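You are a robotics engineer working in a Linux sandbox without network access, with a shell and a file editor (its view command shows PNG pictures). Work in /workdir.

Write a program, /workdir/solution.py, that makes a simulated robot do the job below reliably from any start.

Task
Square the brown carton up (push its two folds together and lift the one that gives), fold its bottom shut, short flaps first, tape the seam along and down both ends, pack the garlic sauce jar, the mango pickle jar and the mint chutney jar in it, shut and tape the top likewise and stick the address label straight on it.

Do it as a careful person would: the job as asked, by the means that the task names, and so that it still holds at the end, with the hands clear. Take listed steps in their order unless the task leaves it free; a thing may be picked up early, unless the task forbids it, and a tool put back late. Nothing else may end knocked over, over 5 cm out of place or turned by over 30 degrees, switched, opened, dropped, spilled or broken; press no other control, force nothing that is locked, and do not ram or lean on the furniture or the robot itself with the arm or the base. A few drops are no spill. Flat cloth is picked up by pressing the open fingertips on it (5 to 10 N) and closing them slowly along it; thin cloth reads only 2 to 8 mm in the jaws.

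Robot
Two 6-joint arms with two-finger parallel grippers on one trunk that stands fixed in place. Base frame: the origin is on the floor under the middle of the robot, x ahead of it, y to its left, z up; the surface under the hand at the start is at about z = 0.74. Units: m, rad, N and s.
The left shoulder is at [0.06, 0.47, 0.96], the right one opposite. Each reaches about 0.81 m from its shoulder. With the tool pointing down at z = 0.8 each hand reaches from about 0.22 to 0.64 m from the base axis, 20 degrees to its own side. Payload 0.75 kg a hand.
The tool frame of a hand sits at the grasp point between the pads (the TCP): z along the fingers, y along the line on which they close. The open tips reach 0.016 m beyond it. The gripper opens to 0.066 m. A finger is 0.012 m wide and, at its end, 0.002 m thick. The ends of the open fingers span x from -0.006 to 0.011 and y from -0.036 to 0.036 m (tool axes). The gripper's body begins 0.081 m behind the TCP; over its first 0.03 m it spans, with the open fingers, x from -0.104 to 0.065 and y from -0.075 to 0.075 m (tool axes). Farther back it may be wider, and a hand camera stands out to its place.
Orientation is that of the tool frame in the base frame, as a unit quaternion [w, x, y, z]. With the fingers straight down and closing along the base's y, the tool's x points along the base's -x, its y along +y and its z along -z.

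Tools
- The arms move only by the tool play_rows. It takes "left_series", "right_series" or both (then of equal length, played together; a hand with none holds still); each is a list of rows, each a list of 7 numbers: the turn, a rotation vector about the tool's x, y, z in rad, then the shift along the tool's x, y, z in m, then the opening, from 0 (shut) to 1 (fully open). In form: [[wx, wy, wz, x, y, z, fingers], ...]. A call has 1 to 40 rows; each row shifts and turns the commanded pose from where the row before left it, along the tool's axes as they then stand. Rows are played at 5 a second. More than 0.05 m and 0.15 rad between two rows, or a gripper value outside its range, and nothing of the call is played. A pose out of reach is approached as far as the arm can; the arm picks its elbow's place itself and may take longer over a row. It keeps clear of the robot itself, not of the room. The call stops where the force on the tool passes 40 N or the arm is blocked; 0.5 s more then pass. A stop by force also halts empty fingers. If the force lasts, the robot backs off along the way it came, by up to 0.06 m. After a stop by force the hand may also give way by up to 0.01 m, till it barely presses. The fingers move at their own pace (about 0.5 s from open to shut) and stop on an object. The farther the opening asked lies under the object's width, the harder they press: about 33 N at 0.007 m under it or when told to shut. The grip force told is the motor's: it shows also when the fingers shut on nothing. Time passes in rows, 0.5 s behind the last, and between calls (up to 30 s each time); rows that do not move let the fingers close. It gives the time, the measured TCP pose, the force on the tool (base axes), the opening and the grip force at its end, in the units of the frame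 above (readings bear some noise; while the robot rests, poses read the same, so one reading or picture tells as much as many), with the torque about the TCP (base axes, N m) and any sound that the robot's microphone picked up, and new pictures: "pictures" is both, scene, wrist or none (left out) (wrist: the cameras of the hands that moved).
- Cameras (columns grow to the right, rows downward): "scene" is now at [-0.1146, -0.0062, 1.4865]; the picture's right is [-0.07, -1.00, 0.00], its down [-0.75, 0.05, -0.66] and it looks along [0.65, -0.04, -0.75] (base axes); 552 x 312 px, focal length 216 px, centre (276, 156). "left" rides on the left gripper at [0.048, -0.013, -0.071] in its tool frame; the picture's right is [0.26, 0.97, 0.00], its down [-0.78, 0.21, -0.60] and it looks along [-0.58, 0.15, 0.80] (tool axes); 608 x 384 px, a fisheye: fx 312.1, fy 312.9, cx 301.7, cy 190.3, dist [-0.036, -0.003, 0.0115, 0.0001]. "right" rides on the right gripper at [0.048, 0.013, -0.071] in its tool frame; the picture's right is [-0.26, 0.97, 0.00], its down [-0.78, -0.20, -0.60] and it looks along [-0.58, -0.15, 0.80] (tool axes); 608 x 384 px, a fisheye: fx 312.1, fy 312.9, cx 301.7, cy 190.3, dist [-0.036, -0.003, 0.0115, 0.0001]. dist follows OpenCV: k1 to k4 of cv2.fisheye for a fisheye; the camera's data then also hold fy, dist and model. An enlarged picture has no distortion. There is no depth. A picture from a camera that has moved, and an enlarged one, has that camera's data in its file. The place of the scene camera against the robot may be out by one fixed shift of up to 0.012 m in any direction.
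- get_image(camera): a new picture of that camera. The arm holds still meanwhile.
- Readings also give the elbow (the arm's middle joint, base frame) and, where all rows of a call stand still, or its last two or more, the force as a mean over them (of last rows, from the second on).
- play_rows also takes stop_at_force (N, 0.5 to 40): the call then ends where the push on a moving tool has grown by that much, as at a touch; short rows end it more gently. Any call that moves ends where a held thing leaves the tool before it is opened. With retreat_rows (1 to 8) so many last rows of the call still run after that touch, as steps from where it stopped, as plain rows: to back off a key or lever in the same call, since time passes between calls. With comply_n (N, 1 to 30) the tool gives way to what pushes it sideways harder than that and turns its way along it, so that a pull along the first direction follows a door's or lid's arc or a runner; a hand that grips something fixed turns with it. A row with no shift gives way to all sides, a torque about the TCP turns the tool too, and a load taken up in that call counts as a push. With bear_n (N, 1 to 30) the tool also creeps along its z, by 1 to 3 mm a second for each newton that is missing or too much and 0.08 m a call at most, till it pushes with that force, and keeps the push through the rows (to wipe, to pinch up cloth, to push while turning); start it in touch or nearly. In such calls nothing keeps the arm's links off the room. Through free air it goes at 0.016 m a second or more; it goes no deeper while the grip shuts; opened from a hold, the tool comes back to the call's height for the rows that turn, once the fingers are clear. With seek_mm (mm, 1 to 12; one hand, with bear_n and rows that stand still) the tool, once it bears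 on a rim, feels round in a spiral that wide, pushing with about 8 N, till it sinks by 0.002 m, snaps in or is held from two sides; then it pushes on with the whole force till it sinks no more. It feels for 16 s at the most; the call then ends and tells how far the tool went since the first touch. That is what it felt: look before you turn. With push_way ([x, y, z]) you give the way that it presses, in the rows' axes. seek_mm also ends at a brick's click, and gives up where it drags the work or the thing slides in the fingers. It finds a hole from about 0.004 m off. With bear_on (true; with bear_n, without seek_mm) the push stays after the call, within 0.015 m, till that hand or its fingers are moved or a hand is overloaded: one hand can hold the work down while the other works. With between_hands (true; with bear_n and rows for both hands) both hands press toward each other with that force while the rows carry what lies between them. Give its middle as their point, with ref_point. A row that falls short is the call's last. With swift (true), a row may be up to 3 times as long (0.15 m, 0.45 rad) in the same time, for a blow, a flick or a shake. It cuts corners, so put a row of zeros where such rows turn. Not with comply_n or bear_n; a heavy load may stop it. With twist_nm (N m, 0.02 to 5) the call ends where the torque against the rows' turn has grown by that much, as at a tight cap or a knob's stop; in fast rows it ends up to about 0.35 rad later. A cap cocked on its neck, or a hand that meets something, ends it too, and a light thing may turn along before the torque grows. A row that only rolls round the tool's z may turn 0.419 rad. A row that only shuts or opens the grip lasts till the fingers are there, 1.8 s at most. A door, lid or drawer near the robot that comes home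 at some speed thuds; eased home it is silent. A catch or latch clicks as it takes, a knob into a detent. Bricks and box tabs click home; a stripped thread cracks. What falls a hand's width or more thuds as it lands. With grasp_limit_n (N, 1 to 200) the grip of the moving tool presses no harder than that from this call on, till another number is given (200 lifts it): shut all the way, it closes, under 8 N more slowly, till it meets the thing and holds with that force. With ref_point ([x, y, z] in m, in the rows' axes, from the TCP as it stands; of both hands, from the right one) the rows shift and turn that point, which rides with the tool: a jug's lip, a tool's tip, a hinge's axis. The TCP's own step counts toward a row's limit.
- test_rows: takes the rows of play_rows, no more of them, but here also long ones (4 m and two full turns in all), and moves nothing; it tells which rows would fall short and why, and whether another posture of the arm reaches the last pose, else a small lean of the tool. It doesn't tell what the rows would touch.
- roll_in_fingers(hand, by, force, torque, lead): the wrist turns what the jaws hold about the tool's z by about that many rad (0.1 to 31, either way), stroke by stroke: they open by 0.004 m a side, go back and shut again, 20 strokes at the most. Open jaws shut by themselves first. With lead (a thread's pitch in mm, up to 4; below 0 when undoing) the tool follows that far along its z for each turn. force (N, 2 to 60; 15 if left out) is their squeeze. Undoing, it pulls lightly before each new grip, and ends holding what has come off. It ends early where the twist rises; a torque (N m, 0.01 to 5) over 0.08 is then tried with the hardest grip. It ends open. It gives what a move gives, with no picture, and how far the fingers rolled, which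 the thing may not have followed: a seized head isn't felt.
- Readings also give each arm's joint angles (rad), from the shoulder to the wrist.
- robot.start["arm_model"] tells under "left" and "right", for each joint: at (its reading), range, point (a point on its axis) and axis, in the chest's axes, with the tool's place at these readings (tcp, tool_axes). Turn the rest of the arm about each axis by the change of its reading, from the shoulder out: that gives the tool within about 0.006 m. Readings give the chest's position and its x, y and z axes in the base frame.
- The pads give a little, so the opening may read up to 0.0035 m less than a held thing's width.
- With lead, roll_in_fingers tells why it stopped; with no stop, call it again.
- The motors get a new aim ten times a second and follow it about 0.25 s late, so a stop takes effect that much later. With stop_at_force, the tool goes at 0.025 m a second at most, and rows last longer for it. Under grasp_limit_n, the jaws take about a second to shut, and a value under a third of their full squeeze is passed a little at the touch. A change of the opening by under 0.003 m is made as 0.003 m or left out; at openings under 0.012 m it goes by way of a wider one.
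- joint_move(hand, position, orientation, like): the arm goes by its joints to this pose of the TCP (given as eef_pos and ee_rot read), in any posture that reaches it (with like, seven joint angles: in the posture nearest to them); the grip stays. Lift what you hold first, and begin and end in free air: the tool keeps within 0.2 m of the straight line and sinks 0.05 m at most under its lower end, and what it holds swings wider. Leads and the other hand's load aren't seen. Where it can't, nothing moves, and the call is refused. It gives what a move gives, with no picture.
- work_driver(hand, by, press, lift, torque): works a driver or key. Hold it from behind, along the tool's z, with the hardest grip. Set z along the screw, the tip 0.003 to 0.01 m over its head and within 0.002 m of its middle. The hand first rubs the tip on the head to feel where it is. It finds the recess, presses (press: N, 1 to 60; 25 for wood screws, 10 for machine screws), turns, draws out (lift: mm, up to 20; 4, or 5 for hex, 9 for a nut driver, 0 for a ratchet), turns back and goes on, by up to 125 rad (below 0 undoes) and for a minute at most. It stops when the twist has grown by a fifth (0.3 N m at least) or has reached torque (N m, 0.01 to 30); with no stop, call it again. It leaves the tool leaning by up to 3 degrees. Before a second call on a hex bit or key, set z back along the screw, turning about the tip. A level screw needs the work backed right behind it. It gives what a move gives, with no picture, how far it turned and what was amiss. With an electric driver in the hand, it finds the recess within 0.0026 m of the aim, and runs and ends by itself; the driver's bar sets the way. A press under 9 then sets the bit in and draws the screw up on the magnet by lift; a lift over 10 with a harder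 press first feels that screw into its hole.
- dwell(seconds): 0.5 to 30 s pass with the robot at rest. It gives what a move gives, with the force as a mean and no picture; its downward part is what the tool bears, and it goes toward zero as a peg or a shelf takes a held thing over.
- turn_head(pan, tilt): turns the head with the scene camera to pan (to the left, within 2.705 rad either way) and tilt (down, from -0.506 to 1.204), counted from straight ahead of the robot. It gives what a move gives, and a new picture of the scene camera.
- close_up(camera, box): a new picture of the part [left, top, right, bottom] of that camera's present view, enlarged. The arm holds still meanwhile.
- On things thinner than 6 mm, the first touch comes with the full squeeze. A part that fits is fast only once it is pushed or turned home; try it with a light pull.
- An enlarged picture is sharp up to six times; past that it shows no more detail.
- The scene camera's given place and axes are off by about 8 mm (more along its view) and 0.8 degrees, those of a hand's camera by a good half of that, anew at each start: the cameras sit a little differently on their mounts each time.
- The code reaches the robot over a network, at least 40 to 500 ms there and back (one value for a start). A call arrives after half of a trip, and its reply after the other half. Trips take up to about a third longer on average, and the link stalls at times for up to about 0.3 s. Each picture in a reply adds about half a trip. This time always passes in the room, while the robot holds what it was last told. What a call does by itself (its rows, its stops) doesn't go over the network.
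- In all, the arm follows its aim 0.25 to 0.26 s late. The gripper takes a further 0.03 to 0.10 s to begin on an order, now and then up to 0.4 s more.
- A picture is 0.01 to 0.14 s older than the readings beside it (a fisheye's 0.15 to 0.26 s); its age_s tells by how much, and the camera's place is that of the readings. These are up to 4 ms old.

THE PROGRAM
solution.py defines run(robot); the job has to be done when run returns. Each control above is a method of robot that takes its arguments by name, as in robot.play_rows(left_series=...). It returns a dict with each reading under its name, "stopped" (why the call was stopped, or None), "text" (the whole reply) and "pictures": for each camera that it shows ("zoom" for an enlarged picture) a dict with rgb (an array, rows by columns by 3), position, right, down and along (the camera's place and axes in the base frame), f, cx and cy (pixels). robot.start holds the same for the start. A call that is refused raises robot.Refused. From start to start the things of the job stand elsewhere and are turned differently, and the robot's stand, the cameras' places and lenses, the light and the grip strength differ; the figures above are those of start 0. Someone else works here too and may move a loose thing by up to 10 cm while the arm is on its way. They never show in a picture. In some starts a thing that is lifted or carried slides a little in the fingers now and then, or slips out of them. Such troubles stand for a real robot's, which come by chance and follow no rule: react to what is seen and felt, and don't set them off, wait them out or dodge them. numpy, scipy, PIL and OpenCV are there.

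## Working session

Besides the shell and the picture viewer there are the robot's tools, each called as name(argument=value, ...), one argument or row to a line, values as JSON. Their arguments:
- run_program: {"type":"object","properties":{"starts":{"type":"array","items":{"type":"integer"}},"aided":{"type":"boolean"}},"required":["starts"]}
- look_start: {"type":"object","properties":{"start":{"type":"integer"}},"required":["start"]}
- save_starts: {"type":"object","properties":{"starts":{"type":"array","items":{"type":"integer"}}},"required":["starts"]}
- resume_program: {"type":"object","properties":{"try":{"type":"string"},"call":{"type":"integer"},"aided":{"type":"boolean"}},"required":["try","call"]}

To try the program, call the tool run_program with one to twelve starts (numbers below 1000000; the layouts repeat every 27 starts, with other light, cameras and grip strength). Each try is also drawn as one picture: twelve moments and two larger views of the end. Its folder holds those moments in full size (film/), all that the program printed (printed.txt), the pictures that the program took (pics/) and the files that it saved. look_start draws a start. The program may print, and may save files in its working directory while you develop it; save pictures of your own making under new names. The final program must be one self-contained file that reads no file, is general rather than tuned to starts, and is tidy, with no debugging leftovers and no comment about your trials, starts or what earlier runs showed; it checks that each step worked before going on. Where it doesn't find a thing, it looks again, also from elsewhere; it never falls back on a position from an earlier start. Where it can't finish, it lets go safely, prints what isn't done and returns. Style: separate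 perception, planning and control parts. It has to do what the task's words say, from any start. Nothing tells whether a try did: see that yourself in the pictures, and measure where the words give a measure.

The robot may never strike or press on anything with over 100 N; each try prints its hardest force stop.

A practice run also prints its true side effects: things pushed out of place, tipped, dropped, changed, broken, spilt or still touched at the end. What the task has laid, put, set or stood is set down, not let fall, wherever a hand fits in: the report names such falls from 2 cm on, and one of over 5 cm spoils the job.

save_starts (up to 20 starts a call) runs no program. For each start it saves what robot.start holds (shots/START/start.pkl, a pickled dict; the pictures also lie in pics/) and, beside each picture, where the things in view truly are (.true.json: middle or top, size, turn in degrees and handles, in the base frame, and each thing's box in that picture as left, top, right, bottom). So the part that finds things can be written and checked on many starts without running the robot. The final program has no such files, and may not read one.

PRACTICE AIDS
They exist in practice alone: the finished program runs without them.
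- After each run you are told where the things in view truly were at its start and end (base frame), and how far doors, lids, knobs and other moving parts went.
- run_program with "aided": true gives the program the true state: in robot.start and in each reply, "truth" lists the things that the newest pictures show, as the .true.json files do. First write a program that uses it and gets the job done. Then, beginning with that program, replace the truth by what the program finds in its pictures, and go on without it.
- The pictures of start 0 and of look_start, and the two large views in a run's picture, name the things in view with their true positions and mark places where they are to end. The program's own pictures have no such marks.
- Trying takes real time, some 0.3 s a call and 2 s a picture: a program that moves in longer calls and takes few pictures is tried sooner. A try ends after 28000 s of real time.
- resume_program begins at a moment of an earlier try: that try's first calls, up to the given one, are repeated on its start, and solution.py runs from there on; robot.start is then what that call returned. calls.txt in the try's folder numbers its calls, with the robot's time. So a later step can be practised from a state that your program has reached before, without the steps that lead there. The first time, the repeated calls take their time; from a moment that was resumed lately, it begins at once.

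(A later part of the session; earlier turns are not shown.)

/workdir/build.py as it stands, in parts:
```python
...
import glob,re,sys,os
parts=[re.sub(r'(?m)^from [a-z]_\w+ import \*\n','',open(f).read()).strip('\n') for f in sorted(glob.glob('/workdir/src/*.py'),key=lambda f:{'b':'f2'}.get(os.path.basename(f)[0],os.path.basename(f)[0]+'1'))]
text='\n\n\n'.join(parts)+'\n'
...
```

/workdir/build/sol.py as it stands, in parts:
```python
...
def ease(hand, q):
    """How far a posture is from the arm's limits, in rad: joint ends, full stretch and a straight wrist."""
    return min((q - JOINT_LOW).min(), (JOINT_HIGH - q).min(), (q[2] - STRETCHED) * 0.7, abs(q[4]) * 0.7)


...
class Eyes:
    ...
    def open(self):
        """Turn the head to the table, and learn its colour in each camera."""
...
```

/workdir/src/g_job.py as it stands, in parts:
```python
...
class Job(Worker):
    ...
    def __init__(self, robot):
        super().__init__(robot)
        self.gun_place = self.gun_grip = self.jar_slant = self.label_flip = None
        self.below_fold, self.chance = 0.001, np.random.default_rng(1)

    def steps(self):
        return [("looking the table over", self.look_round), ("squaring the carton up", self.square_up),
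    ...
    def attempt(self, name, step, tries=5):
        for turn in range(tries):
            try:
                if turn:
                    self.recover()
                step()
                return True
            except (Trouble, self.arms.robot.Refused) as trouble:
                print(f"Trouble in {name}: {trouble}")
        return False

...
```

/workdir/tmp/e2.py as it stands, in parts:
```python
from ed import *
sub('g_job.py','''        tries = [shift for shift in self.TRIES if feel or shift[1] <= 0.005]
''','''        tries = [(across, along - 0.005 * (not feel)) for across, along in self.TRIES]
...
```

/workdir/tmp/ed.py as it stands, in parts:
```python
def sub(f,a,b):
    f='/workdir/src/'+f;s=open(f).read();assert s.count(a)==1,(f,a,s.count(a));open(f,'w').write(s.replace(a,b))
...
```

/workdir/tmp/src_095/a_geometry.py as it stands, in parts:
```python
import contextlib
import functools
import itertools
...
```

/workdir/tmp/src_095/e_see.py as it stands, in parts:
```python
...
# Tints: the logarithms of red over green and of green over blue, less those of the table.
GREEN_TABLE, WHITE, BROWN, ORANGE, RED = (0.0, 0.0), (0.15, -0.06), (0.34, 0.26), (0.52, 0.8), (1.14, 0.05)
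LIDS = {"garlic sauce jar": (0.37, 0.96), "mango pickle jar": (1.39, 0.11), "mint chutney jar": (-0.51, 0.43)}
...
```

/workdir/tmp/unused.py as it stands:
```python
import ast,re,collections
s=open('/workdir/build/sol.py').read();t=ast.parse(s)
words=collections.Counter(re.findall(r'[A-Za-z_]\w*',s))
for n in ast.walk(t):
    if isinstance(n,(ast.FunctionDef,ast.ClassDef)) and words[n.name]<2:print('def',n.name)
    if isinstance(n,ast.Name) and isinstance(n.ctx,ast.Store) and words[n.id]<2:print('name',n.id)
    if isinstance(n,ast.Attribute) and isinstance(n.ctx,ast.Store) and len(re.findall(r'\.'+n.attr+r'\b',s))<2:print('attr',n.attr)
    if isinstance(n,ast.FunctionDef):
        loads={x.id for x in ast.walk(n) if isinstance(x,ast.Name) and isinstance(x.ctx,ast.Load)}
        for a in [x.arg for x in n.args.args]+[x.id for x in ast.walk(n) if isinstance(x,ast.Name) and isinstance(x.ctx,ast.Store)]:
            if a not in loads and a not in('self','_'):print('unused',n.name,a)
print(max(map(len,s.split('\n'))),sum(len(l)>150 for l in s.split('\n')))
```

```bash
cd /workdir; cat src/c_space.py; sed -n 1,120p src/d_plan.py
```

```text
from a_geometry import *

# ======================================================================
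# Planning: free space
# ======================================================================

TABLE = 0.74
STRETCHED = 0.55  # The elbow's angle below which the joints' friction reads like a hard push.
HOME = {"left": pose([0.25, 0.42, 1.08], axes(lean(X, 10), x=-X)), "right": pose([0.25, -0.42, 1.08], axes(lean(X, 10), x=-X))}


class Block:
    """A box that the arms keep clear of."""

    def __init__(self, T, size):
        self.T, self.half = T, np.asarray(size, float) / 2

    def distance(self, points):
        d = np.abs((points - self.T[:3, 3]) @ self.T[:3, :3]) - self.half
        return np.linalg.norm(np.maximum(d, 0), axis=1) + np.minimum(d.max(axis=1), 0)


class Post(Block):
    """An upright cylinder that the arms keep clear of."""

    def __init__(self, foot, radius, height):
        super().__init__(pose(foot + Z * height / 2, np.eye(3)), [2 * radius, 2 * radius, height])

    def distance(self, points):
        p = points - self.T[:3, 3]
        d = np.column_stack([np.hypot(p[:, 0], p[:, 1]), np.abs(p[:, 2])]) - self.half[1:]
        return np.linalg.norm(np.maximum(d, 0), axis=1) + np.minimum(d.max(axis=1), 0)


def standing(middle, yaw, size):
    """A block that stands on the table."""
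    return Block(pose([middle[0], middle[1], TABLE + size[2] / 2], rot(Z, yaw)), size)


PLATFORM = Block(pose([-0.125, 0, 0.7], np.eye(3)), [0.6, 1.24, 0.28])
TABLE_TOP = Block(pose([0.7, 0, TABLE - 0.1], np.eye(3)), [1.1, 3.0, 0.2])

FINGER_BALLS = np.array([[0.0, 0.001, 0.010, 0.006], [0.0, 0.005, -0.006, 0.011], [0.0, 0.017, -0.064, 0.016]]
                        + [[s * x, y, z, 0.012] for s in (-1, 1) for x, y, z in ((0.009, 0.012, -0.027), (0.016, 0.017, -0.05))])
HAND_BALLS = np.array([[0, y, -0.088, 0.02] for y in (-0.04, -0.013, 0.013, 0.04)]
                      + [[x, y, -0.087, 0.013] for x in (-0.009, 0.009) for y in (-0.064, 0.064)]
                      + [[0.052, y, -0.081, 0.013] for y in (-0.013, 0.013)]
                      + [[x, y, z, 0.015] for x, z in ((-0.094, -0.11), (-0.075, -0.121)) for y in (-0.009, 0.009)]
                      + [[-0.045, 0, -0.128, 0.016], [-0.005, 0, -0.118, 0.028], [0, 0, -0.16, 0.032], [0, 0, -0.2, 0.04]])
FINGERS = 2 * len(FINGER_BALLS)


def hand_balls(T, opening, load=None):
    """Balls (x, y, z, radius) that fill a hand at this pose, the fingers first, and what it holds."""
    finger = FINGER_BALLS + [0, opening * JAW / 2, 0, 0]
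    balls = np.vstack([finger, finger * [1, -1, 1, 1], HAND_BALLS] + ([] if load is None else [load]))
    return np.column_stack([apply(T, balls[:, :3]), balls[:, 3]])


def arm_balls(hand, q, opening, load=None):
    elbow, wrist, T = links(hand, q)
    t = np.linspace(0, 1, 7)[:, None]
    line = np.vstack([wrist + t[1:] * (elbow - wrist), elbow + t[1:5] * (SHOULDER[hand] - elbow)])
    return np.vstack([hand_balls(T, opening, load), np.column_stack([line, np.full(len(line), 0.038)])])


def room_gap(balls, blocks):
    return min((float((b.distance(balls[:, :3]) - balls[:, 3]).min()) for b in blocks), default=1.0)


def ball_gap(a, b):
    return float((np.linalg.norm(a[:, None, :3] - b[:, :3], axis=2) - a[:, 3:] - b[:, 3]).min())


def own_gap(hand, balls):
    """How far a hand and its load are from the platform and from the foot and upper part of their own arm."""
    foot = np.array([[*(SHOULDER[hand] - k * Z), r] for k, r in ((0, 0.06), (0.07, 0.08))])
    return min(room_gap(balls, [PLATFORM]), ball_gap(balls[:-10], np.vstack([foot, balls[-3:]])))


def ease(hand, q):
    """How far a posture is from the arm's limits, in rad: joint ends, full stretch and a straight wrist."""
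    return min((q - JOINT_LOW).min(), (JOINT_HIGH - q).min(), (q[2] - STRETCHED) * 0.7, abs(q[4]) * 0.7)


def joint_path(hand, q, poses, margin=0.09, jump=1.2):
    """The unbroken joint path that leads on from q through a list of poses, or None."""
    path = [q]
    for T in poses:
        q = inverse(hand, T, path[-1])
        if not within_limits(q, margin) or np.abs(q - path[-1]).max() > jump:
            return None
        path.append(q)
    return path


def joint_paths(hand, poses):
    """The joint paths through a list of poses, one for each way of the wrist."""
    return list(filter(None, (joint_path(hand, q, poses[1:]) for q in postures(hand, poses[0]) if within_limits(q))))


def between(a, b, step=0.08):
    n = int(np.abs((b - a) * [1.5, 1.5, 1, 0.6, 0.6, 0.4]).max() / step) + 2
    return [a + (b - a) * t for t in np.linspace(0, 1, n)]


def find_route(start, goal, gap, wanted=0.03):
    """Joint angles to pass on the way to a goal so that gap(q) stays near what is wanted or what the ends allow."""
    ends = [(q, min(gap(q), wanted)) for q in (start, goal)]

    def free(a, b):
        for q in between(a, b):
            needed = min(wanted, *(g + 0.03 * np.abs(q - e).max() for e, g in ends)) - 0.004
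            if gap(q) < needed:
                return False
        return True

    if free(start, goal):
        return [goal]
    rng = np.random.default_rng(0)
    trees = [[[start]], [[goal]]]
    for turn in range(600):
        grown, other = trees[turn % 2], trees[1 - turn % 2]
        mix = rng.uniform()
        q = start * mix + goal * (1 - mix) + [0, -0.3, -0.1, 0, 0, 0] + rng.normal(size=6) * (0.2 + turn / 600)
        q = np.clip(q, np.maximum(JOINT_LOW + 0.1, [-9, -9, STRETCHED + 0.25, -9, -9, -9]), JOINT_HIGH - 0.1)
        branch = min(grown, key=lambda b: np.abs(b[-1] - q).sum() + 0.5 * len(b))
        if gap(q) < wanted or not free(branch[-1], q):
            continue
        grown.append(branch + [q])
        for rest in sorted(other, key=lambda b: np.abs(b[-1] - q).sum() + 0.5 * len(b))[:2]:
            if free(q, rest[-1]):
                route = grown[-1] + rest[::-1]
                return (route if turn % 2 == 0 else route[::-1])[1:]
    raise Trouble("there is no free way for the arm")
from c_space import *

# ======================================================================
# Planning: the carton and the tape gun
# ======================================================================

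HINGE_LONG, HINGE_SHORT, CARD = 0.21, 0.14, 0.0037
HALF = np.array([HINGE_LONG / 2 + CARD, HINGE_SHORT / 2 + CARD, 0.0505])
FLAP, SLOT, FLAT = 0.0705, 0.003, 2.0
FAR, RIGHT, NEAR, LEFT = range(4)
OUTWARD = (Y, X, -Y, -X)
SKIN = np.array([p for p in itertools.product(*(np.linspace(-1, 1, n) for n in (13, 7, 9))) if np.abs(p).max() == 1])
OPEN, AJAR, SHUT = (0, 0, 0, 0), (45, 88, 45, 88), (90, 90, 90, 90)


class Carton:
    """The carton's pose, the angle between its walls and the fold angles of its flaps, by side.

    Its frame lies in the middle of its walls, x along it to the right. The upper flaps are those at +z."""

    def __init__(self, K, lower=OPEN, upper=OPEN, square=90.0):
        self.K, self.lower, self.upper, self.square = K, lower, upper, square

    def but(self, **changes):
        return Carton(**{**vars(self), **changes})

    def panels(self):
        """Poses and half sizes of the four walls, the lower flaps and the upper flaps."""
        e = HINGE_SHORT / 2 * heading(-self.square)
        corners = [-e - X * HINGE_LONG / 2, -e + X * HINGE_LONG / 2, e + X * HINGE_LONG / 2, e - X * HINGE_LONG / 2]
        poses, halves = np.tile(np.eye(4), (12, 1, 1)), np.zeros((12, 3))
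        for i in range(4):
            a, b = corners[i], corners[(i + 1) % 4]
            length = np.linalg.norm(b - a)
            along = (b - a) / length
            out = np.array([-along[1], along[0], 0])
            middle, height = (a + b) / 2 + out * CARD / 2, HALF[2] - CARD * (i % 2)
            poses[i, :3], halves[i] = np.column_stack([along, out, Z, middle]), [length / 2, CARD / 2, height]
            for k, end, angles in ((4, -1, self.lower), (8, 1, self.upper)):
                t = np.radians(angles[i])
                up, face = end * Z * np.cos(t) - out * np.sin(t), out * np.cos(t) + end * Z * np.sin(t)
                poses[k + i, :3] = np.column_stack([along * end, face, up, middle + end * height * Z + up * FLAP / 2])
                halves[k + i] = [length / 2 - SLOT, CARD / 2, FLAP / 2]
        return self.K @ poses, halves

    def block(self):
        """One block round all of it."""
        corners = self.but(K=np.eye(4)).corners().reshape(-1, 3)
        low, high = corners.min(axis=0), corners.max(axis=0)
        return Block(self.K @ pose((low + high) / 2, np.eye(3)), high - low)

    def room(self, blocks):
        """How far it is from these blocks."""
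        block = self.block()
        return min(float(b.distance(apply(block.T, SKIN * block.half)).min()) for b in blocks)

    def blocks(self):
        """A block for the walls and the lower flaps, and one for each upper flap that stands up."""
        poses, halves = self.panels()
        return [self.but(upper=SHUT).block()] + [Block(T, 2 * h) for T, h, a in zip(poses[8:], halves[8:], self.upper) if a < 80]

    def corners(self):
        """The corners of each panel."""
        poses, halves = self.panels()
        return np.einsum("nij,nkj->nki", poses[:, :3, :3], CORNERS * halves[:, None]) + poses[:, None, :3, 3]

    def rested(self):
        """The carton raised or lowered till it rests on the table."""
        return self.but(K=shifted(self.K, (TABLE - self.corners()[..., 2].min()) * Z))

    def placed(self, middle, yaw, roll=0.0):
        """The carton at rest at this place, rolled about its length from standing."""
        return self.but(K=pose([middle[0], middle[1], 0], rot(Z, yaw) @ rot(X, roll))).rested()

    def folded(self, side, angle):
        return self.but(upper=[angle if i == side else a for i, a in enumerate(self.upper)])

    def stands(self):
        return self.K[2, 2] > 0.7

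    def flat(self):
        return self.square < 12

    def taped(self):
        return tuple(self.upper) == SHUT

    def slides(self):
        """Whether it has no flap that stands up to be taken by, so that it has to be slid."""
        return self.flat() or (self.stands() and min(self.upper) > 70)

    def middle(self):
        return self.K[:3, 3]

    def turned_over(self):
        """The same carton, told from its other end."""
        lower, upper = ([a[NEAR], a[RIGHT], a[FAR], a[LEFT]] for a in (self.upper, self.lower))
        return Carton(self.K @ pose([0, 0, 0], rot(X, 180)), lower, upper, 180 - self.square)

    def upright(self):
        return self.turned_over() if self.K[2, 2] < -0.7 else self

    def yaw(self):
        return yaw_of(self.K[:3, 0])

    def path_to(self, goal, roll=0.0, height=0.13):
        """The carton's states as it is slid to a goal or, with a roll about its length, lifted, rolled and set down."""
        start, yaw = self.K, (goal.yaw() - self.yaw() + 180) % 360 - 180
        path = []
        for t in np.linspace(0, 1, int(max(abs(roll) / 15, abs(yaw) / 12, apart(start, goal.K)[0] / 0.04, 1)) + 2):
            state = self.but(K=pose(start[:3, 3] * (1 - t) + goal.K[:3, 3] * t, rot(Z, yaw * t) @ start[:3, :3] @ rot(X, roll * t)))
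            if roll:
                state.K[2, 3] = max(state.rested().K[2, 3] + 0.02, TABLE + height)
            path.append(state)
        return [self] + path + [goal] if roll else path


def lying_flat(middle, yaw, square=FLAT):
    """The carton as it lies on a long wall, with this angle between its walls."""
    return Carton(np.eye(4), square=square).placed(middle, yaw, -90)
```

```bash
cd /workdir; sed -n '/^class View/,/^class Look/p' src/e_see.py
```

```text
class View:
    """A picture, the pose of the camera that took it, and the tints in it."""

    def __init__(self, picture, T, table):
        self.rgb, self.T = np.asarray(picture["rgb"]), T
        self.f = np.array([picture["f"], picture.get("fy") or picture["f"]])
        self.centre = np.array([picture["cx"], picture["cy"]]) - 0.5
        self.dist = picture["dist"] if picture.get("model") == "fisheye" else None
        log = log_colours(self.rgb)
        self.light = log[..., 1]
        self.tint = (log[..., :2] - log[..., 1:] - table).astype(np.float32)
        self.dark = (log.max(axis=2) < 4.0).astype(np.float32)
        red, _, blue = np.exp(log.transpose(2, 0, 1))
        burnt_out = np.clip((red - 246) / 8, 0, 1) * (red - blue - 10) / 50
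        self.brown = np.clip(np.maximum((self.tint.sum(axis=2) - 0.03) / 0.49, burnt_out), 0, 1)

    def like(self, tint, within):
        """1 where the picture has this tint, falling through a half at this distance from it."""
        return np.clip(1.5 - np.linalg.norm(self.tint - np.float32(tint), axis=2) / within, 0, 1)

    def red(self):
        return np.clip((self.tint[..., 0] - self.tint[..., 1] - 0.2) / 0.6, 0, 1)

    def white(self, share=0.7):
        """1 where the picture has no colour and is as bright as the paper in it, falling through a half at this share of that."""
        plain = self.like(WHITE, 0.25)
        paper = np.percentile(self.light * (plain > 0.5), 99.5)
        return np.clip(0.5 + (np.exp(self.light - paper) - share) / (1 - share), 0, 1) * plain

    def _bend(self, t):
        k, s = self.dist, t * t
        return 1 + s * (k[0] + s * (k[1] + s * (k[2] + s * k[3])))

    def project(self, points, T=None):
        T = self.T if T is None else T
        p = (np.asarray(points, float) - T[:3, 3]) @ T[:3, :3]
        if self.dist is None:
            return self.centre + self.f * p[..., :2] / np.maximum(p[..., 2:], 1e-3)
        r = np.linalg.norm(p[..., :2], axis=-1, keepdims=True) + 1e-12
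        t = np.arctan2(r, p[..., 2:])
        return self.centre + self.f * p[..., :2] * t * self._bend(np.minimum(t, 1.5)) / r

    def rays(self, pixels):
        v = (np.asarray(pixels, float) - self.centre) / self.f
        z = np.ones_like(v[..., :1])
        if self.dist is not None:
            t = d = np.linalg.norm(v, axis=-1, keepdims=True) + 1e-12
            for _ in range(6):
                t = d / self._bend(t)
            v, z = v / d * np.sin(t), np.cos(t)
        return np.concatenate([v, z], -1) @ self.T[:3, :3].T

    def on_level(self, pixels, height):
        v = self.rays(pixels)
        return self.T[:3, 3] + v * (height - self.T[2, 3]) / np.minimum(v[..., 2:], -1e-3)

    def inside(self, pixels, margin=2):
        return ((pixels >= margin) & (pixels < np.array(self.rgb.shape[1::-1]) - 1 - margin)).all(axis=-1)

    def sample(self, image, pixels):
        grid = pixels.reshape(-1, pixels.shape[-2], 2).astype(np.float32)
        values = cv2.remap(image.astype(np.float32), grid[..., 0], grid[..., 1], cv2.INTER_LINEAR, borderMode=cv2.BORDER_CONSTANT)
        return values.reshape(pixels.shape[:-1] + image.shape[2:])

    def scale(self, point):
        """Pixels to the metre at a point."""
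        return self.f[0] / np.linalg.norm(point - self.T[:3, 3])


# ======================================================================
# Perception: fitting shapes to pictures
# ======================================================================

def placed(poses, owner, points):
    return np.einsum("nij,nj->ni", poses[owner, :3, :3], points) + poses[owner, :3, 3]


def first_hit(origin, rays, poses, halves):
    """How far each ray goes till it meets a box; infinite if it meets none."""
    start = np.einsum("bji,bj->bi", poses[:, :3, :3], origin - poses[:, :3, 3])[:, None]
    way = rays @ poses[:, :3, :3] + 1e-12
    a, b = (-halves[:, None] - start) / way, (halves[:, None] - start) / way
    near, far = np.minimum(a, b).max(axis=2), np.maximum(a, b).min(axis=2)
    return np.where((near <= far) & (near > 0), near, np.inf).min(axis=0)


class Boxes:
    """A shape made of boxes, each with a pose of its own, and points along their edges."""

    def __init__(self, halves, step=0.007):
        owner, points, ways = [], [], []
        for i, half in enumerate(halves):
            for axis, s, t in itertools.product(range(3), (-1, 1), (-1, 1)):
                n = int(2 * half[axis] / step) * int(half[axis] > 0.005)
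                p = np.tile(half * np.roll([0, s, t], axis), (n, 1))
                p[:, axis] = half[axis] * (2 * (np.arange(n) + 0.5) / max(n, 1) - 1)
                owner += [i] * n
                points.append(p)
                ways.append(np.tile(np.eye(3)[axis], (n, 1)))
        self.halves, self.owner, self.points, self.ways = halves, np.array(owner), np.vstack(points), np.vstack(ways)

    def edges(self, view, poses, which=slice(None)):
        """The edge points in the room and in the picture, and the edges' normals there."""
        world = placed(poses, self.owner[which], self.points[which])
        pixels = view.project(world)
        tangent = view.project(placed(poses, self.owner[which], self.points[which] + 0.001 * self.ways[which])) - pixels
        return world, pixels, tangent[:, ::-1] * [1, -1] / (np.linalg.norm(tangent, axis=1, keepdims=True) + 1e-9)

    def outline(self, view, poses):
        """The points on the outline, by box and in its axes, and the picture's outward normals there."""
        _, pixels, normal = self.edges(view, poses)

        def solid(k, which):
            return np.isfinite(first_hit(view.T[:3, 3], view.rays(pixels[which] + k * normal[which]), poses, self.halves))

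        keep = np.flatnonzero(view.inside(pixels))
        behind = solid(-0.3, keep)
        on_outline = behind != solid(0.3, keep)
        keep, behind = keep[on_outline], behind[on_outline]
        normal[keep] *= np.where(behind, 1, -1)[:, None]
        keep = keep[solid(-4, keep) & ~solid(4, keep)]
        return self.owner[keep], self.points[keep], normal[keep]


class Hull:
    """A convex shape, given by its corners."""

    def __init__(self, corners):
        self.corners = np.asarray(corners, float)

    def outline(self, view, poses):
        eye = np.linalg.inv(poses[0]) @ view.T
        rays = self.corners - eye[:3, 3]
        rays /= np.linalg.norm(rays, axis=1, keepdims=True)
        flat = rays @ axes(rays.mean(axis=0), x=eye[:3, 0])
        a = self.corners[cv2.convexHull(np.float32(1000 * flat[:, :2] / np.maximum(flat[:, 2:], 0.02)), returnPoints=False)[:, 0]]
        ways = np.roll(a, -1, axis=0) - a
        counts = (np.linalg.norm(ways, axis=1) / 0.003).astype(int) + 1
        side = np.repeat(np.arange(len(a)), counts)
        points = a[side] + ways[side] * np.concatenate([(np.arange(n) + 0.5) / n for n in counts])[:, None]
        pixels = view.project(apply(poses[0], points))
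        tangent = view.project(apply(poses[0], points + 0.01 * ways[side])) - pixels
        keep = view.inside(pixels)
        normal = tangent[:, ::-1] * [1, -1] / (np.linalg.norm(tangent, axis=1, keepdims=True) + 1e-9)
        return np.zeros(keep.sum(), int), points[keep], normal[keep]


def brick(middle, size):
    return CORNERS * np.asarray(size) / 2 + middle


def rounded(middle, size, radius):
    ball = np.array([unit(v) for v in itertools.product((0, 0.5, 1), repeat=3) if any(v)])
    return np.vstack([middle + corner * (np.asarray(size) / 2 - radius + radius * ball) for corner in CORNERS])


def drum(middle, radius, low, high):
    t = np.linspace(0, 2 * np.pi, 32, endpoint=False)
    return np.vstack([np.column_stack([middle[0] + radius * np.cos(t), middle[1] + radius * np.sin(t), np.full(32, z)]) for z in (low, high)])


class Sight:
    """A shape in a view, the mask that shows it there, and the places where its outline has been found."""

    def __init__(self, view, shape, mask, dark_hides=True):
        self.view, self.shape, self.mask, self.dark_hides = view, shape, mask, dark_hides
        self.sought = 0

    def match(self, poses, reach):
        view = self.view
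        owner, points, normal = self.shape.outline(view, poses)
        self.sought, self.found = len(owner), (owner, points, normal, np.zeros(0))
        if not self.sought:
            return
        pixels, steps = view.project(placed(poses, owner, points)), np.arange(-reach - 4, reach + 5)
        line = pixels[:, None] + steps[:, None] * normal[:, None]
        mask, seen = view.sample(self.mask, line), view.inside(line)
        fall = mask[:, 2:-6] + mask[:, 3:-5] - mask[:, 5:-3] - mask[:, 6:-2]
        good = (mask[:, :-8] > 0.7) & (mask[:, 8:] < 0.5) & seen[:, :-8] & seen[:, 8:]
        if self.dark_hides:
            light = view.sample(view.light, line)
            good &= (light[:, 8:] > light[:, :-8] - 0.6) & (light[:, 8:] > 3.9)
        score = fall * good * (1 - 0.5 * np.abs(steps[4:-4]) / reach)
        best, row = np.clip(score.argmax(axis=1), 1, 2 * reach - 1), np.arange(self.sought)
        before, peak, after = (fall[row, best + k] for k in (-1, 0, 1))
        offset = best - reach + np.clip((after - before) / (2 * np.maximum(2 * peak - before - after, 1e-3)), -1, 1)
        found = score[row, best] > 0.3
        self.found = owner[found], points[found], normal[found], ((pixels * normal).sum(axis=1) + offset)[found]

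    def errors(self, poses, camera):
        owner, points, normal, goal = self.found
        return (self.view.project(placed(poses, owner, points), camera) * normal).sum(axis=1) - goal


def gauss_newton(misfit, x, rounds=3):
    """Lessen misfit(x), errors in standard deviations with outliers among them, and x itself. Also gives the normal matrix."""
    for _ in range(rounds):
        errors = misfit(x)
        slopes = np.column_stack([(misfit(x + d) - errors) / 1e-3 for d in np.eye(len(x)) * 1e-3])
        weighted = slopes.T / (1 + (errors / 2) ** 2)
        normal = weighted @ slopes + np.eye(len(x))
        x = x - np.linalg.solve(normal, weighted @ errors + x)
    return x, normal


class Fit:
    """Finds the numbers x, each about 0 +- 1, with which build(x), the shapes' poses and the camera's, match the sights best."""

    def __init__(self, sights, build, count, reaches):
        def misfit(x, spread=1.0):
            poses, camera = build(x)
            return np.concatenate([sight.errors(poses, camera) for sight in sights]) / spread

        self.x = np.zeros(count)
        for reach in reaches:
            poses, sights[0].view.T = build(self.x)
            for sight in sights:
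                sight.match(poses, int(reach))
            self.x, self.normal = gauss_newton(lambda x: misfit(x, max(reach / 4, 0.7)), self.x)
        self.poses, sights[0].view.T = build(self.x)
        self.errors = misfit(self.x)
        self.matched = int((np.abs(self.errors) < 2).sum())
        self.share = self.matched / max(sum(sight.sought for sight in sights), 1)


def nudged(T, x):
    """A pose shifted by the first three numbers and turned about its origin by the last three."""
    return pose(T[:3, 3] + x[:3], rot_exp(x[3:6]) @ T[:3, :3])


def slid(T, x):
    """A pose shifted on its level by the first two numbers and turned about the vertical by the third."""
    return nudged(T, np.array([x[0], x[1], 0, 0, 0, x[2]]))


def narrowing(view, point, distance):
    """How far to seek an outline, in pixels and round by round, that may be this far off."""
    return np.geomspace(max(view.scale(point) * distance, 4), 3.5, 5)


def fit_on_level(sights, T, off=0.012):
    """The pose of a thing that stands or lies within this distance of the pose T, and the fit."""
    view = sights[0].view
    fit = Fit(sights, lambda x: (slid(T, x * [0.02, 0.02, 0.2])[None], view.T), 3, narrowing(view, T[:3, 3], off))
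    return fit.poses[0], fit


def silhouette(view, pieces, T, shrink=1.0):
    """A mask of convex pieces, given by their corners in the frame T."""
    image = np.zeros((np.array(view.rgb.shape[:2]) / shrink).astype(int), np.uint8)
    for corners in pieces:
        pixels = (view.project(apply(T, corners)) + 0.5) / shrink - 0.5
        cv2.fillConvexPoly(image, cv2.convexHull(np.int32(np.round(np.clip(pixels, -3000, 3000) * 8))), 1, shift=3)
    return image


def search(view, mask, pieces, T, turns, within=1.0):
    """Where on its level, within a distance of T and turned from it by one of these angles, a thing fills the mask best. Also how well."""
    shrink = max(view.scale(T[:3, 3]) / 250, 1.0)
    small = cv2.resize(mask, tuple((np.array(mask.shape[::-1]) / shrink).astype(int)), interpolation=cv2.INTER_AREA)
    origin = view.project(T[:3, 3])
    grid = (np.dstack(np.meshgrid(np.arange(small.shape[1]), np.arange(small.shape[0]))) + 0.5) * shrink - 0.5
    places = view.on_level(grid, T[2, 3])
    far = np.linalg.norm(places - T[:3, 3], axis=2) > within
    best = (-np.inf, T)
    for turn in turns:
        U = turned(T, rot(Z, turn), T[:3, 3])
        inner = silhouette(view, pieces, U, shrink)
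        rim = cv2.dilate(inner, np.ones((7, 7), np.uint8)) - inner
        if not inner.any() or not rim.any():
            continue
        kernel = np.float32(inner / inner.sum() - 0.7 * rim / rim.sum())
        anchor = np.clip(np.round((origin + 0.5) / shrink - 0.5), 0, np.array(small.shape[::-1]) - 1).astype(int)
        score = np.where(far, -1, cv2.filter2D(small, -1, kernel, anchor=tuple(anchor.tolist()), borderType=cv2.BORDER_CONSTANT))
        at = np.unravel_index(score.argmax(), score.shape)
        if score[at] > best[0]:
            best = (float(score[at]), pose(places[at], U[:3, :3]))
    return best[1], best[0]


# ======================================================================
# Perception: the things of the job
# ======================================================================

class Look:
```

```bash
cd /workdir/tmp; cat > e3.py <<'E'
from ed import *
import re,glob
sub('e_see.py',"GREEN_TABLE, WHITE, BROWN, ORANGE, RED = (0.0, 0.0), (0.15, -0.06), (0.34, 0.26), (0.52, 0.8), (1.14, 0.05)","GREEN_TABLE, WHITE, BROWN, ORANGE = (0.0, 0.0), (0.15, -0.06), (0.34, 0.26), (0.52, 0.8)")
for f in glob.glob('/workdir/src/*.py'):
    s=open(f).read();open(f,'w').write(s.replace('ease(hand, q)','ease(q)'))
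sub('a_geometry.py','import contextlib\n','''"""Squares a flat carton up, tapes its bottom, packs three jars in it, tapes its top and labels it, with two soft arms.

The parts, in their order:
  Geometry, Arm model  poses, kinematics, and how the joints sag and stick
  Planning             free space, the hands' ways for each piece of work, and where the carton has to stand for it
  Perception           outlines fitted to pictures, the cameras' calibration, and where the things were last seen
  Control              the arms' motion, the tape gun's roller, and the steps of the job with their checks
"""
import contextlib
''')
sub('g_job.py','''        self.below_fold, self.chance = 0.001, np.random.default_rng(1)
''','''        self.below_fold, self.chance = 0.001, np.random.default_rng(1)
        self.mishaps = (Trouble, robot.Refused, ValueError, IndexError, np.linalg.LinAlgError)
''')
s=open('/workdir/src/g_job.py').read();open('/workdir/src/g_job.py','w').write(s.replace('except (Trouble, self.arms.robot.Refused) as trouble','except self.mishaps as trouble'))
E
python3 e3.py; cd ..; grep -n "ease(" src/*.py | cut -c1-120; python3 build.py; python3 tmp/unused.py; awk 'length>150{print FILENAME":"FNR": "$0}' src/*.py; sed -n '/^def find_edge/,$p' src/e_see.py; sed -n '/^class Tube/,/^def plan_sliding/p;/^def on_end_wall/,/^def plan_jar/p;/^def plan_shorts/,/^def plan_stroke/p' src/d_plan.py
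```

```text
src/b_control.py:249:    def release(self, hand, opening):
src/c_space.py:81:def ease(q):
src/d_plan.py:182:            merit = min(min(ease(q) for q in path) / 0.25, 1.0)
src/d_plan.py:462:    def crease(self, flip, rise, angles, aside):
src/d_plan.py:534:            both = zip(lid.hook(1, flip, rise), lid.crease(flip, low, (43, 60, 74, 78, 80, 82, 60, 40)
src/d_plan.py:539:        nears += ways("left", lid, *lid.crease(flip, low, angles, 0.007), 0.005 * (low - 20) + 0.1 * (
src/d_plan.py:752:            if ease(q) > 0.15:
src/g_job.py:104:                arms.release(hand, min(arms.gap(hand) / JAW + 0.3, 1.0))
src/g_job.py:341:            arms.release(hand, way.grips[0])
src/g_job.py:480:            arms.release(way.hand, way.grips[-2])
src/g_job.py:517:        arms.release(hand, way.grips[0])
src/g_job.py:575:        arms.release("right", way.grips[0])
src/g_job.py:661:            arms.release("left", way.grips[0])
2804 lines
167 12
src/d_plan.py:240:     BEND = ((45, 6, 0.014, 0, 0.004), (70, 22, 0.006, 0.25, 0.01), (95, 30, 0.005, 0.6, 0.01), (123, 36, 0.008, 0.9, 0.01), (137, 38, 0.008, 0.9, 0.01))
src/d_plan.py:288:         return [(shifted(left, -0.02 * u + 0.005 * Z), shifted(right, 0.03 * u + 0.03 * Z)), (shifted(left, -0.03 * u + 0.16 * Z), shifted(right, 0.06 * u + 0.1 * Z))]
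src/d_plan.py:314:             choices.append(([shifted(poses[0], 0.06 * Z)] + poses + [shifted(poses[-1], 0.06 * Z)], 0.01 * (slant - 8) + abs(aside), (aside, slant, flip)))
src/d_plan.py:342:             resting.append(([on_end_wall(c, side, spot, rot(Z, c.yaw()) @ R, gap) for c, gap in steps], 0.002 * (abs(turn) + tilt - 45), (tilt, turn, flip)))
src/d_plan.py:386:             choices.append(([shifted(T, h * Z) for h in (0.19, 0.1, 0.0)], 0.01 * tip - 100 * room, (slant, apply(carton.K, foot), round(room, 4), turn, tip)))
src/d_plan.py:399:         best = max(best, (merit_of(lambda: plan_jar("left", p, 20, blocks)[:1], lambda: plan_jar("right", p, slant, blocks)[:1]), p), key=lambda b: b[0])
src/d_plan.py:589:         steps = [(pitch, -0.06, 0.04), (pitch, -0.03, 0.002), (pitch, 0, 0), (pitch + 5, 0.003, 0.02), (pitch + 10, 0.006, 0.05), (pitch + 10, 0.0, 0.11)]
src/d_plan.py:601:         lays = find_ways("left", [([on_label(place, 22, flip, (x, 0, z)) for x, z in steps], 0, place)], [0] * 5 + [0.2] * 3, blocks, [flat] * len(steps))
src/e_see.py:392:         flaps = dict(lower=carton.lower + 2 * x[4:8] * (min(carton.lower) < 45), upper=carton.upper + 4 * x[8:] * (not carton.taped())) if len(x) > 4 else {}
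src/f_table.py:75:         blocks.append(standing(feeder, yaw_of(self.label[:3, 0]), [0.118 if "label" in but else 0.142, 0.12, LABEL_HEIGHT - 0.004 * ("label" in but)]))
src/g_job.py:554:             self.gun_place = pose(self.gun_place[:3, 3] + self.table.gun[:3, 3] - old[:3, 3], self.table.gun[:3, :3] @ old[:3, :3].T @ self.gun_place[:3, :3])
src/g_job.py:559:         way = self.approach("tape gun", lambda: plan_gun(table.gun, GUN_GRIP, table.all_blocks(but=["tape gun"])), self.find_gun, lambda way: way.poses[1])
def find_edge(view):
    """How far ahead the table begins."""
    xs, green = np.arange(0.15, 0.5, 0.002), view.like(GREEN_TABLE, 0.1) * (1 - view.dark)
    lines = view.sample(green, view.project(np.array([[[x, y, TABLE] for x in xs] for y in np.linspace(-0.3, 0.3, 25)])))
    return float(np.median(xs[np.cumsum(0.5 - lines, axis=1)[:, :100].argmax(axis=1)]))


def search_carton(view, carton, within, turns):
    """Where a carton of this shape fills the brown of a view best, and how well."""
    K, score = search(view, view.like(BROWN, 0.22), carton.but(K=np.eye(4)).corners(), carton.K, turns, within)
    return carton.but(K=K), score


def fit_carton(view, carton, off=0.02):
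    """The carton whose outline matches the view, from one that is this far off; also the share of the outline that is found."""
    def state(x):
        flaps = dict(lower=carton.lower + 2 * x[4:8] * (min(carton.lower) < 45), upper=carton.upper + 4 * x[8:] * (not carton.taped())) if len(x) > 4 else {}
        return carton.but(K=slid(carton.K, x[:3] * [0.02, 0.02, 0.2]), square=carton.square + 8 * x[3] * (carton.square != FLAT), **flaps).rested()

    sight = Sight(view, Boxes(carton.panels()[1]), view.brown)
    fit = Fit([sight], lambda x: (state(x).panels()[0], view.T), 12 if carton.stands() else 4, narrowing(view, carton.middle(), off))
    return state(fit.x).but(lower=carton.lower), fit.share


def find_flaps(view, carton):
    """The carton with its upper flaps where the corrugation shows on their ends. Where none shows, an end is turned away or hidden."""
    grain = np.sqrt(np.maximum(cv2.cornerMinEigenVal(np.log(np.exp(view.light) + 12), 5), 0))
    ridges = np.tanh(cv2.morphologyEx(grain, cv2.MORPH_TOPHAT, np.ones((13, 13), np.uint8)) / 0.12)
    end = np.linspace([-0.9, 0, 1], [0.9, 0, 1], 30)

    def support(side, angle):
        poses, halves = carton.folded(side, angle).panels()
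        points = apply(poses[8 + side], end * halves[8 + side])
        rays, others = points - view.T[:3, 3], np.arange(12) != 8 + side
        lengths, pixels = np.linalg.norm(rays, axis=1), view.project(points)
        rays /= lengths[:, None]
        seen = view.inside(pixels) & (first_hit(view.T[:3, 3], rays, poses[others], halves[others]) > lengths)
        facing = -rays @ poses[8 + side, :3, 2]
        score = (view.sample(ridges, pixels) * (facing > 0.05) - 0.35 * np.clip(facing / 0.3, 0.4 * (facing > 0.05), 1)) * seen
        return score.mean() - 0.002 * abs(angle - expected[side])

    expected = carton.upper
    for side in (NEAR, FAR, LEFT, RIGHT) * 2:
        carton = carton.folded(side, max(np.arange(-8, 91, 2.0), key=lambda angle: support(side, angle)))
    return carton


def match_carton(view, carton):
    """The carton that matches a view, with its upper flaps if it stands, and the share of its outline that is found."""
    carton, share = fit_carton(view, carton)
    if carton.stands():
        return fit_carton(view, carton if carton.taped() else find_flaps(view, carton), 0.008)
    return fit_carton(view, carton.but(square=FLAT).rested(), 0.008) if carton.square < 8 else (carton, share)


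# ======================================================================
# Perception: calibration
# ======================================================================

POSE_SPREAD = np.array([0.02, 0.02, 0.02, 0.05, 0.05, 0.05])
ARM_SPREAD = np.array([0.017, 0.017, 0.017, 0.05, 0.05, 0.05, 0.004, 0.004, 0.004, 0.006, 0.006, 0.006])
SCENE_SPREAD = np.array([0.009, 0.009, 0.009, 0.011, 0.011, 0.011])


def locate_camera(view, carton, off):
    """The camera's pose from the carton's outline, and the matrix that weighs errors in it; None if the outline is not found."""
    (poses, halves), T = carton.panels(), view.T
    card = view.brown[(silhouette(view, carton.corners(), np.eye(4)) > 0) & (view.brown > 0.4)]
    mask = view.brown / np.percentile(np.r_[card, 1.0], 30)
    fit = Fit([Sight(view, Boxes(halves), mask)], lambda x: (poses, nudged(T, x * POSE_SPREAD)), 6, np.geomspace(off, 3.5, 7))
    if fit.share < 0.4 or fit.matched < 40:
        return None
    doubt = np.linalg.inv(fit.normal) * np.outer(POSE_SPREAD, POSE_SPREAD) + np.diag([2e-4] * 3 + [5e-4] * 3) ** 2
    return view.T, np.linalg.cholesky(np.linalg.inv(doubt)).T


class Calibration:
    """The joints' zero errors, the cameras' true places and the flat carton's, from views of that carton."""

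    def __init__(self, mounts, scene, carton=None):
        self.given_mounts, self.given_scene, self.seen_carton = mounts, scene, carton
        self.looks, self.x = [], np.zeros(33)

    def zero(self, hand, x=None):
        return self._arm(hand, self.x if x is None else x)[:6]

    def mount(self, hand, x=None):
        errors = self._arm(hand, self.x if x is None else x)
        return self.given_mounts[hand] @ pose(errors[6:9], rot_exp(errors[9:]))

    @staticmethod
    def _arm(hand, x):
        return x[9:].reshape(2, 12)[HANDS.index(hand)] * ARM_SPREAD

    def camera(self, name, joints=None, x=None):
        x = self.x if x is None else x
        if name == "scene":
            return nudged(self.given_scene, x[3:9] * SCENE_SPREAD)
        return forward(name, joints + self.zero(name, x)) @ self.mount(name, x)

    def carton(self, x=None):
        return self.seen_carton.but(K=slid(self.seen_carton.K, (self.x if x is None else x)[:3] * 0.03))

    def count(self, name):
        return sum(look[0] == name for look in self.looks)

    def add(self, name, joints, view):
        """Learn from one more view. False if the carton is not found in it."""
        carton, back = self.carton(), np.linalg.inv(view.T) @ self.camera(name, joints)
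        found = locate_camera(view, carton, 25 if self.count(name) >= 3 or name == "scene" else 50)
        if found:
            self.looks.append((name, joints, carton.K, found[0] @ back, found[1]))
            self.x = least_squares(self.misfit, self.x, method="lm").x
        return bool(found)

    def misses(self, x):
        back = np.linalg.inv(self.carton(x).K)
        for name, joints, K, T, weight in self.looks:
            U = K @ back @ self.camera(name, joints, x)
            yield weight @ np.r_[U[:3, 3] - T[:3, 3], rot_log(U[:3, :3] @ T[:3, :3].T)]

    def misfit(self, x):
        return np.concatenate([e / (1 + e @ e / 400) ** 0.25 for e in self.misses(x)] + [x])

    def drop_strays(self):
        """Forget the views that do not agree with the rest."""
        misses = [np.linalg.norm(e) for e in self.misses(self.x)]
        self.looks = [look for look, miss in zip(self.looks, misses) if miss < max(12, 4 * np.median(misses))]
        self.x = least_squares(self.misfit, self.x, method="lm").x
class Tube:
    """Hand poses for squaring the lying carton up. Its frame lies on the table at the left fold, with x toward the right one."""

    TIPS = {"left": np.array([-0.006, 0, TIP]), "right": np.array([0, -JAW / 2, TIP])}
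    # The angle between the walls and the squeeze, as the right fold is lifted till the carton gives.
    LIFT = ((FLAT, 0.007), (3.5, 0.012), (5, 0.018), (6.5, 0.026), (8.7, 0.033), (11, 0.04), (15, 0.046), (20, 0.048), (26, 0.046), (32, 0.04))
    # The angle, the lower wall's rise, the squeeze, the lowest hinge's share of a shift to the right and its lift: past square and back.
    BEND = ((45, 6, 0.014, 0, 0.004), (70, 22, 0.006, 0.25, 0.01), (95, 30, 0.005, 0.6, 0.01), (123, 36, 0.008, 0.9, 0.01), (137, 38, 0.008, 0.9, 0.01))
    EASE = ((125, 30, 0.008, 0.9, 0.01), (110, 15, 0.005, 1, 0.002), (104, 6, 0.003, 1, 0), (98, 4, 0.003, 1, 0), (92, 4, 0.003, 1, 0),
            (88, 3, 0.001, 1, 0), (85, 2, -0.004, 1, 0), (82, 1, -0.012, 1, 0))

    def __init__(self, carton, aside, shift):
        fold = apply(carton.panels()[0][FAR], [-HINGE_LONG / 2, 0, aside])
        self.T, self.shift, self.slack = pose([fold[0], fold[1], TABLE], rot(Z, carton.yaw())), shift, np.zeros(3)

    def left(self, point, slant=12):
        return self.T @ put(self.TIPS["left"], point, axes(lean(X, slant), x=-X))

    def right(self, point, slant=25):
        return self.T @ put(self.TIPS["right"], point, axes(lean(-X, slant), y=-X))

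    @staticmethod
    def right_fold(square, rise=0.0):
        """Where the right fold is from the lowest hinge."""
        return HINGE_SHORT * rot(Y, rise - square) @ X + CARD * Z

    def span(self, square):
        """The distance between the folds."""
        return np.linalg.norm(HINGE_LONG * X + self.right_fold(square) - CARD * Z)

    def align(self, left_tip, right_tip, square):
        """Take over where the fingertips are felt to be when they touch the folds."""
        self.T = pose(left_tip, rot(Z, yaw_of(right_tip - left_tip)))
        self.slack = apply(np.linalg.inv(self.T), right_tip) - HINGE_LONG * X - self.right_fold(square)

    def hands(self, square, rise, squeeze, share=0.0, lift=0.0):
        """The poses of both hands as they squeeze the folds together."""
        hinge = np.array([HINGE_LONG + share * self.shift, 0, lift])
        a, c = hinge - HINGE_LONG * rot(Y, rise) @ X, hinge + self.right_fold(square, rise)
        c = c + (squeeze - self.slack[0]) * unit(a - c) + self.slack[2] * Z
        return self.left(a, max(12, 0.45 * square - 4 if rise else 0, square - rise - 36)), self.right(c, max(25, rise + 19))

    def beside(self, height):
        """The poses of both hands outside the folds of the flat carton."""
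        return self.left([-0.012, 0, height + 0.002]), self.right([HINGE_LONG + HINGE_SHORT + 0.012, 0, height])

    def outcomes(self, carton):
        """The states that the carton may be left in."""
        fold = apply(self.T, HINGE_LONG / 2 * X) + carton.K[:3, 2] * ((carton.middle() - self.T[:3, 3]) @ carton.K[:3, 2])
        return [lying_flat(fold + self.T[:3, 0] * (shift + HINGE_SHORT / 2 * np.cos(np.radians(square))), carton.yaw(), square)
                for square, shift in ((83, self.shift + 0.01), (55, self.shift / 2), (25, 0.01), (FLAT, 0.01))]

    def leave(self):
        left, right = self.hands(*self.EASE[-1])
        u = self.T[:3, 0]
        return [(shifted(left, -0.02 * u + 0.005 * Z), shifted(right, 0.03 * u + 0.03 * Z)), (shifted(left, -0.03 * u + 0.16 * Z), shifted(right, 0.06 * u + 0.1 * Z))]


def plan_squaring(carton, blocks):
    """The ways of both hands for squaring the carton up; their note is the tube."""
    pairs = []
    for aside, shift in itertools.product((0.0, -0.018, 0.018, -0.032, 0.032), (0.08, 0.05, 0.11) if carton.flat() else (0.08, 0.05, 0.02, -0.01)):
        tube = Tube(carton, aside, shift)
        keys = [tube.hands(*key) for key in ((11, 0, 0.02),) + tube.BEND + tube.EASE]
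        poses = zip(*[tube.beside(0.17), tube.beside(0.004)] + keys + tube.leave())
        cost = 4 * abs(aside) + 3 * abs(shift - 0.08)
        pairs.append([find_ways(hand, [(list(p), cost, tube)], opening, blocks) for hand, p, opening in zip(HANDS, poses, (0.4, 1.0))])
        if all(ways and ways[0].merit > 0.6 for ways in pairs[-1]):
            break
    return best_pair(pairs)


def plan_sliding(path, blocks):
def on_end_wall(carton, side, spot, R, gap):
    normal = side * carton.K[:3, 0]
    point = apply(carton.K, [side * HALF[0], *spot]) + max(gap - 0.01, 0) * Z
    return put([0, 0, TIP], point + normal * (gap + 0.006 * abs(R[:, 0] @ normal)), R)


def squeeze_steps(path):
    """The carton's state and the fingertips' distance from it as the hands come, carry it and leave."""
    return list(zip([path[0]] * 2 + path + [path[-1]] * 2, [0.03, 0.01] + [0.0] * len(path) + [0.01, 0.03]))


def plan_roll(path, blocks):
    """Ways for rolling the carton between its end walls: open fingertips, square to one wall, turn it, and shut ones are its pivot."""
    steps, spot = squeeze_steps(path), (-0.028, 0.024)
    work = [c.blocks() for c, _ in steps]
    turners, pivots = [], []
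    for hand, side in zip(HANDS, (-1, 1)):
        turning, resting = [], []
        for turn, tilt in itertools.product((-30, -15, 0, 15, 30, 150, 165, 180, 195, 210), (-10, 0, 10)):
            R = axes(-side * X, x=Z) @ rot(Z, turn) @ rot(Y, tilt)
            turning.append(([on_end_wall(c, side, spot, c.K[:3, :3] @ R, gap) for c, gap in steps], 0.02 * abs(tilt), (turn, tilt)))
        for tilt, turn, flip in itertools.product((45, 60), (-60, -30, 0, 30, 60), (1, -1)):
            R = axes(rot(X, turn) @ lean(-side * X, 90 - tilt), x=flip * X)
            resting.append(([on_end_wall(c, side, spot, rot(Z, c.yaw()) @ R, gap) for c, gap in steps], 0.002 * (abs(turn) + tilt - 45), (tilt, turn, flip)))
        turners.append(find_ways(hand, turning, 0.8, blocks, work))
        pivots.append(find_ways(hand, resting, 0.0, blocks, work))
    return best_pair([(turners[0], pivots[1]), (pivots[0], turners[1])])


def plan_pinch(path, flaps, asides, blocks):
    """Ways for moving the carton by one of these flaps, told by their panels, pinched so far from its middle."""
    states, ways = [path[0]] + path + [path[-1]], []
    panels = [c.panels() for c in states]
    for hand, flap in itertools.product(HANDS, flaps):
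        choices = []
        for slant, flip, aside in itertools.product(range(-60, 61, 15), (1, -1), asides):
            R = axes(rot(Y, slant) @ -Z, y=flip * Y)
            G = put([0, 0, TIP], [-aside * np.sign(R[0, 2] + 1e-6), 0, FLAP / 2 - 0.026], R)
            back = shifted(G, 0.045 * Z + 0.02 * (Z - R[:, 2]) * (aside > 0))
            holds = [back] + [G] * len(path) + [back]
            choices.append(([poses[flap] @ T for (poses, _), T in zip(panels, holds)], 0.003 * abs(slant) + aside, (flap, slant, flip, aside)))
        others = [[Block(T, 2 * h) for i, (T, h) in enumerate(zip(*p)) if i != flap] for p in panels]
        ways += find_ways(hand, choices, 0.45, blocks, [c.blocks() for c in states], tight=others)
    return best_first(ways)


def plan_jar(hand, foot, slant, blocks, beside=()):
def plan_shorts(carton, blocks):
    """Ways for folding both short flaps down and leaving them."""
    lid, angles = Lid(carton), (0, 15, 30, 45, 60, 75, 90, 102, 75, 55)
    work = [lid.blocks((0, a, 0, a)) for a in (0, *angles, 55)]
    ways = []
    for hand, side in zip(HANDS, (LEFT, RIGHT)):
        strokes = {note: lid.fold(side, angles, *note) for note in itertools.product((1, -1), (15, 24))}
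        choices = [(poses + [shifted(poses[-1], 0.08 * Z)], 0.02 * (note[1] - 15), note) for note, poses in strokes.items()]
        ways.append(find_ways(hand, choices, 0.8, blocks, work))
    return best_pair([ways])


def plan_hooks(carton, blocks):
    """Ways for tipping the far flap over the short ones, the right hand's going on to crease it; and the left hand's for creasing the near flap."""
    lid, near, lefts, rights, nears = Lid(carton), np.clip(carton.upper[NEAR], 0, 35), [], [], []

    def ways(hand, lid, poses, grips, angles, cost, note):
        work = [lid.blocks((a, 60 if i < 2 else 90, near, 60 if i < 2 else 90)) for i, a in enumerate(angles)]
        return find_ways(hand, [(poses, cost, note)], grips, blocks, work)

    for flip, rise in itertools.product((1, -1), (36, 42)):
        lefts += ways("left", lid, *lid.hook(-1, flip, rise), 0.01 * (42 - rise), (flip, rise))
        for low in (20, 30):
            both = zip(lid.hook(1, flip, rise), lid.crease(flip, low, (43, 60, 74, 78, 80, 82, 60, 40), -0.004))
            rights += ways("right", lid, *(a[:-1] + b[1:] for a, b in both), 0.01 * (42 - rise), (flip, rise, low))
    left, right = best_pair([(best_first(lefts), best_first(rights))])
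    lid, angles = Lid(carton, half_turn=True), np.maximum((0, 0, 5, 28, 52, 76, 58, 38), near)
    for flip, low in itertools.product((1, -1), (20, 30, 40)):
        nears += ways("left", lid, *lid.crease(flip, low, angles, 0.007), 0.005 * (low - 20) + 0.1 * (flip == left.note[0]), (flip, low))
    return left, right, way_beside(nears, np.vstack(right.balls[2 + Lid.ROLLS:]))


def plan_longs(carton, blocks):
    """Ways for folding both long flaps down and leaving them."""
    ways = []
    for hand, side in zip(HANDS, (NEAR, FAR)):
        lid, found = Lid(carton, hand == "left"), []
        first = np.clip(carton.upper[side], 0, 40)
        for note in itertools.product((1, -1), (35, 45), (15, 30, 40)):
            poses, angles = lid.shut(*note, first)
            cost = 0.005 * abs(note[2] - 35 + first / 2)
            found += find_ways(hand, [(poses, cost, note)], 0.0, blocks, [lid.blocks((a, 90, a, 90)) for a in angles])
        ways.append(best_first(found))
    return best_pair([ways])


def plan_stroke(carton, grip, blocks):
```

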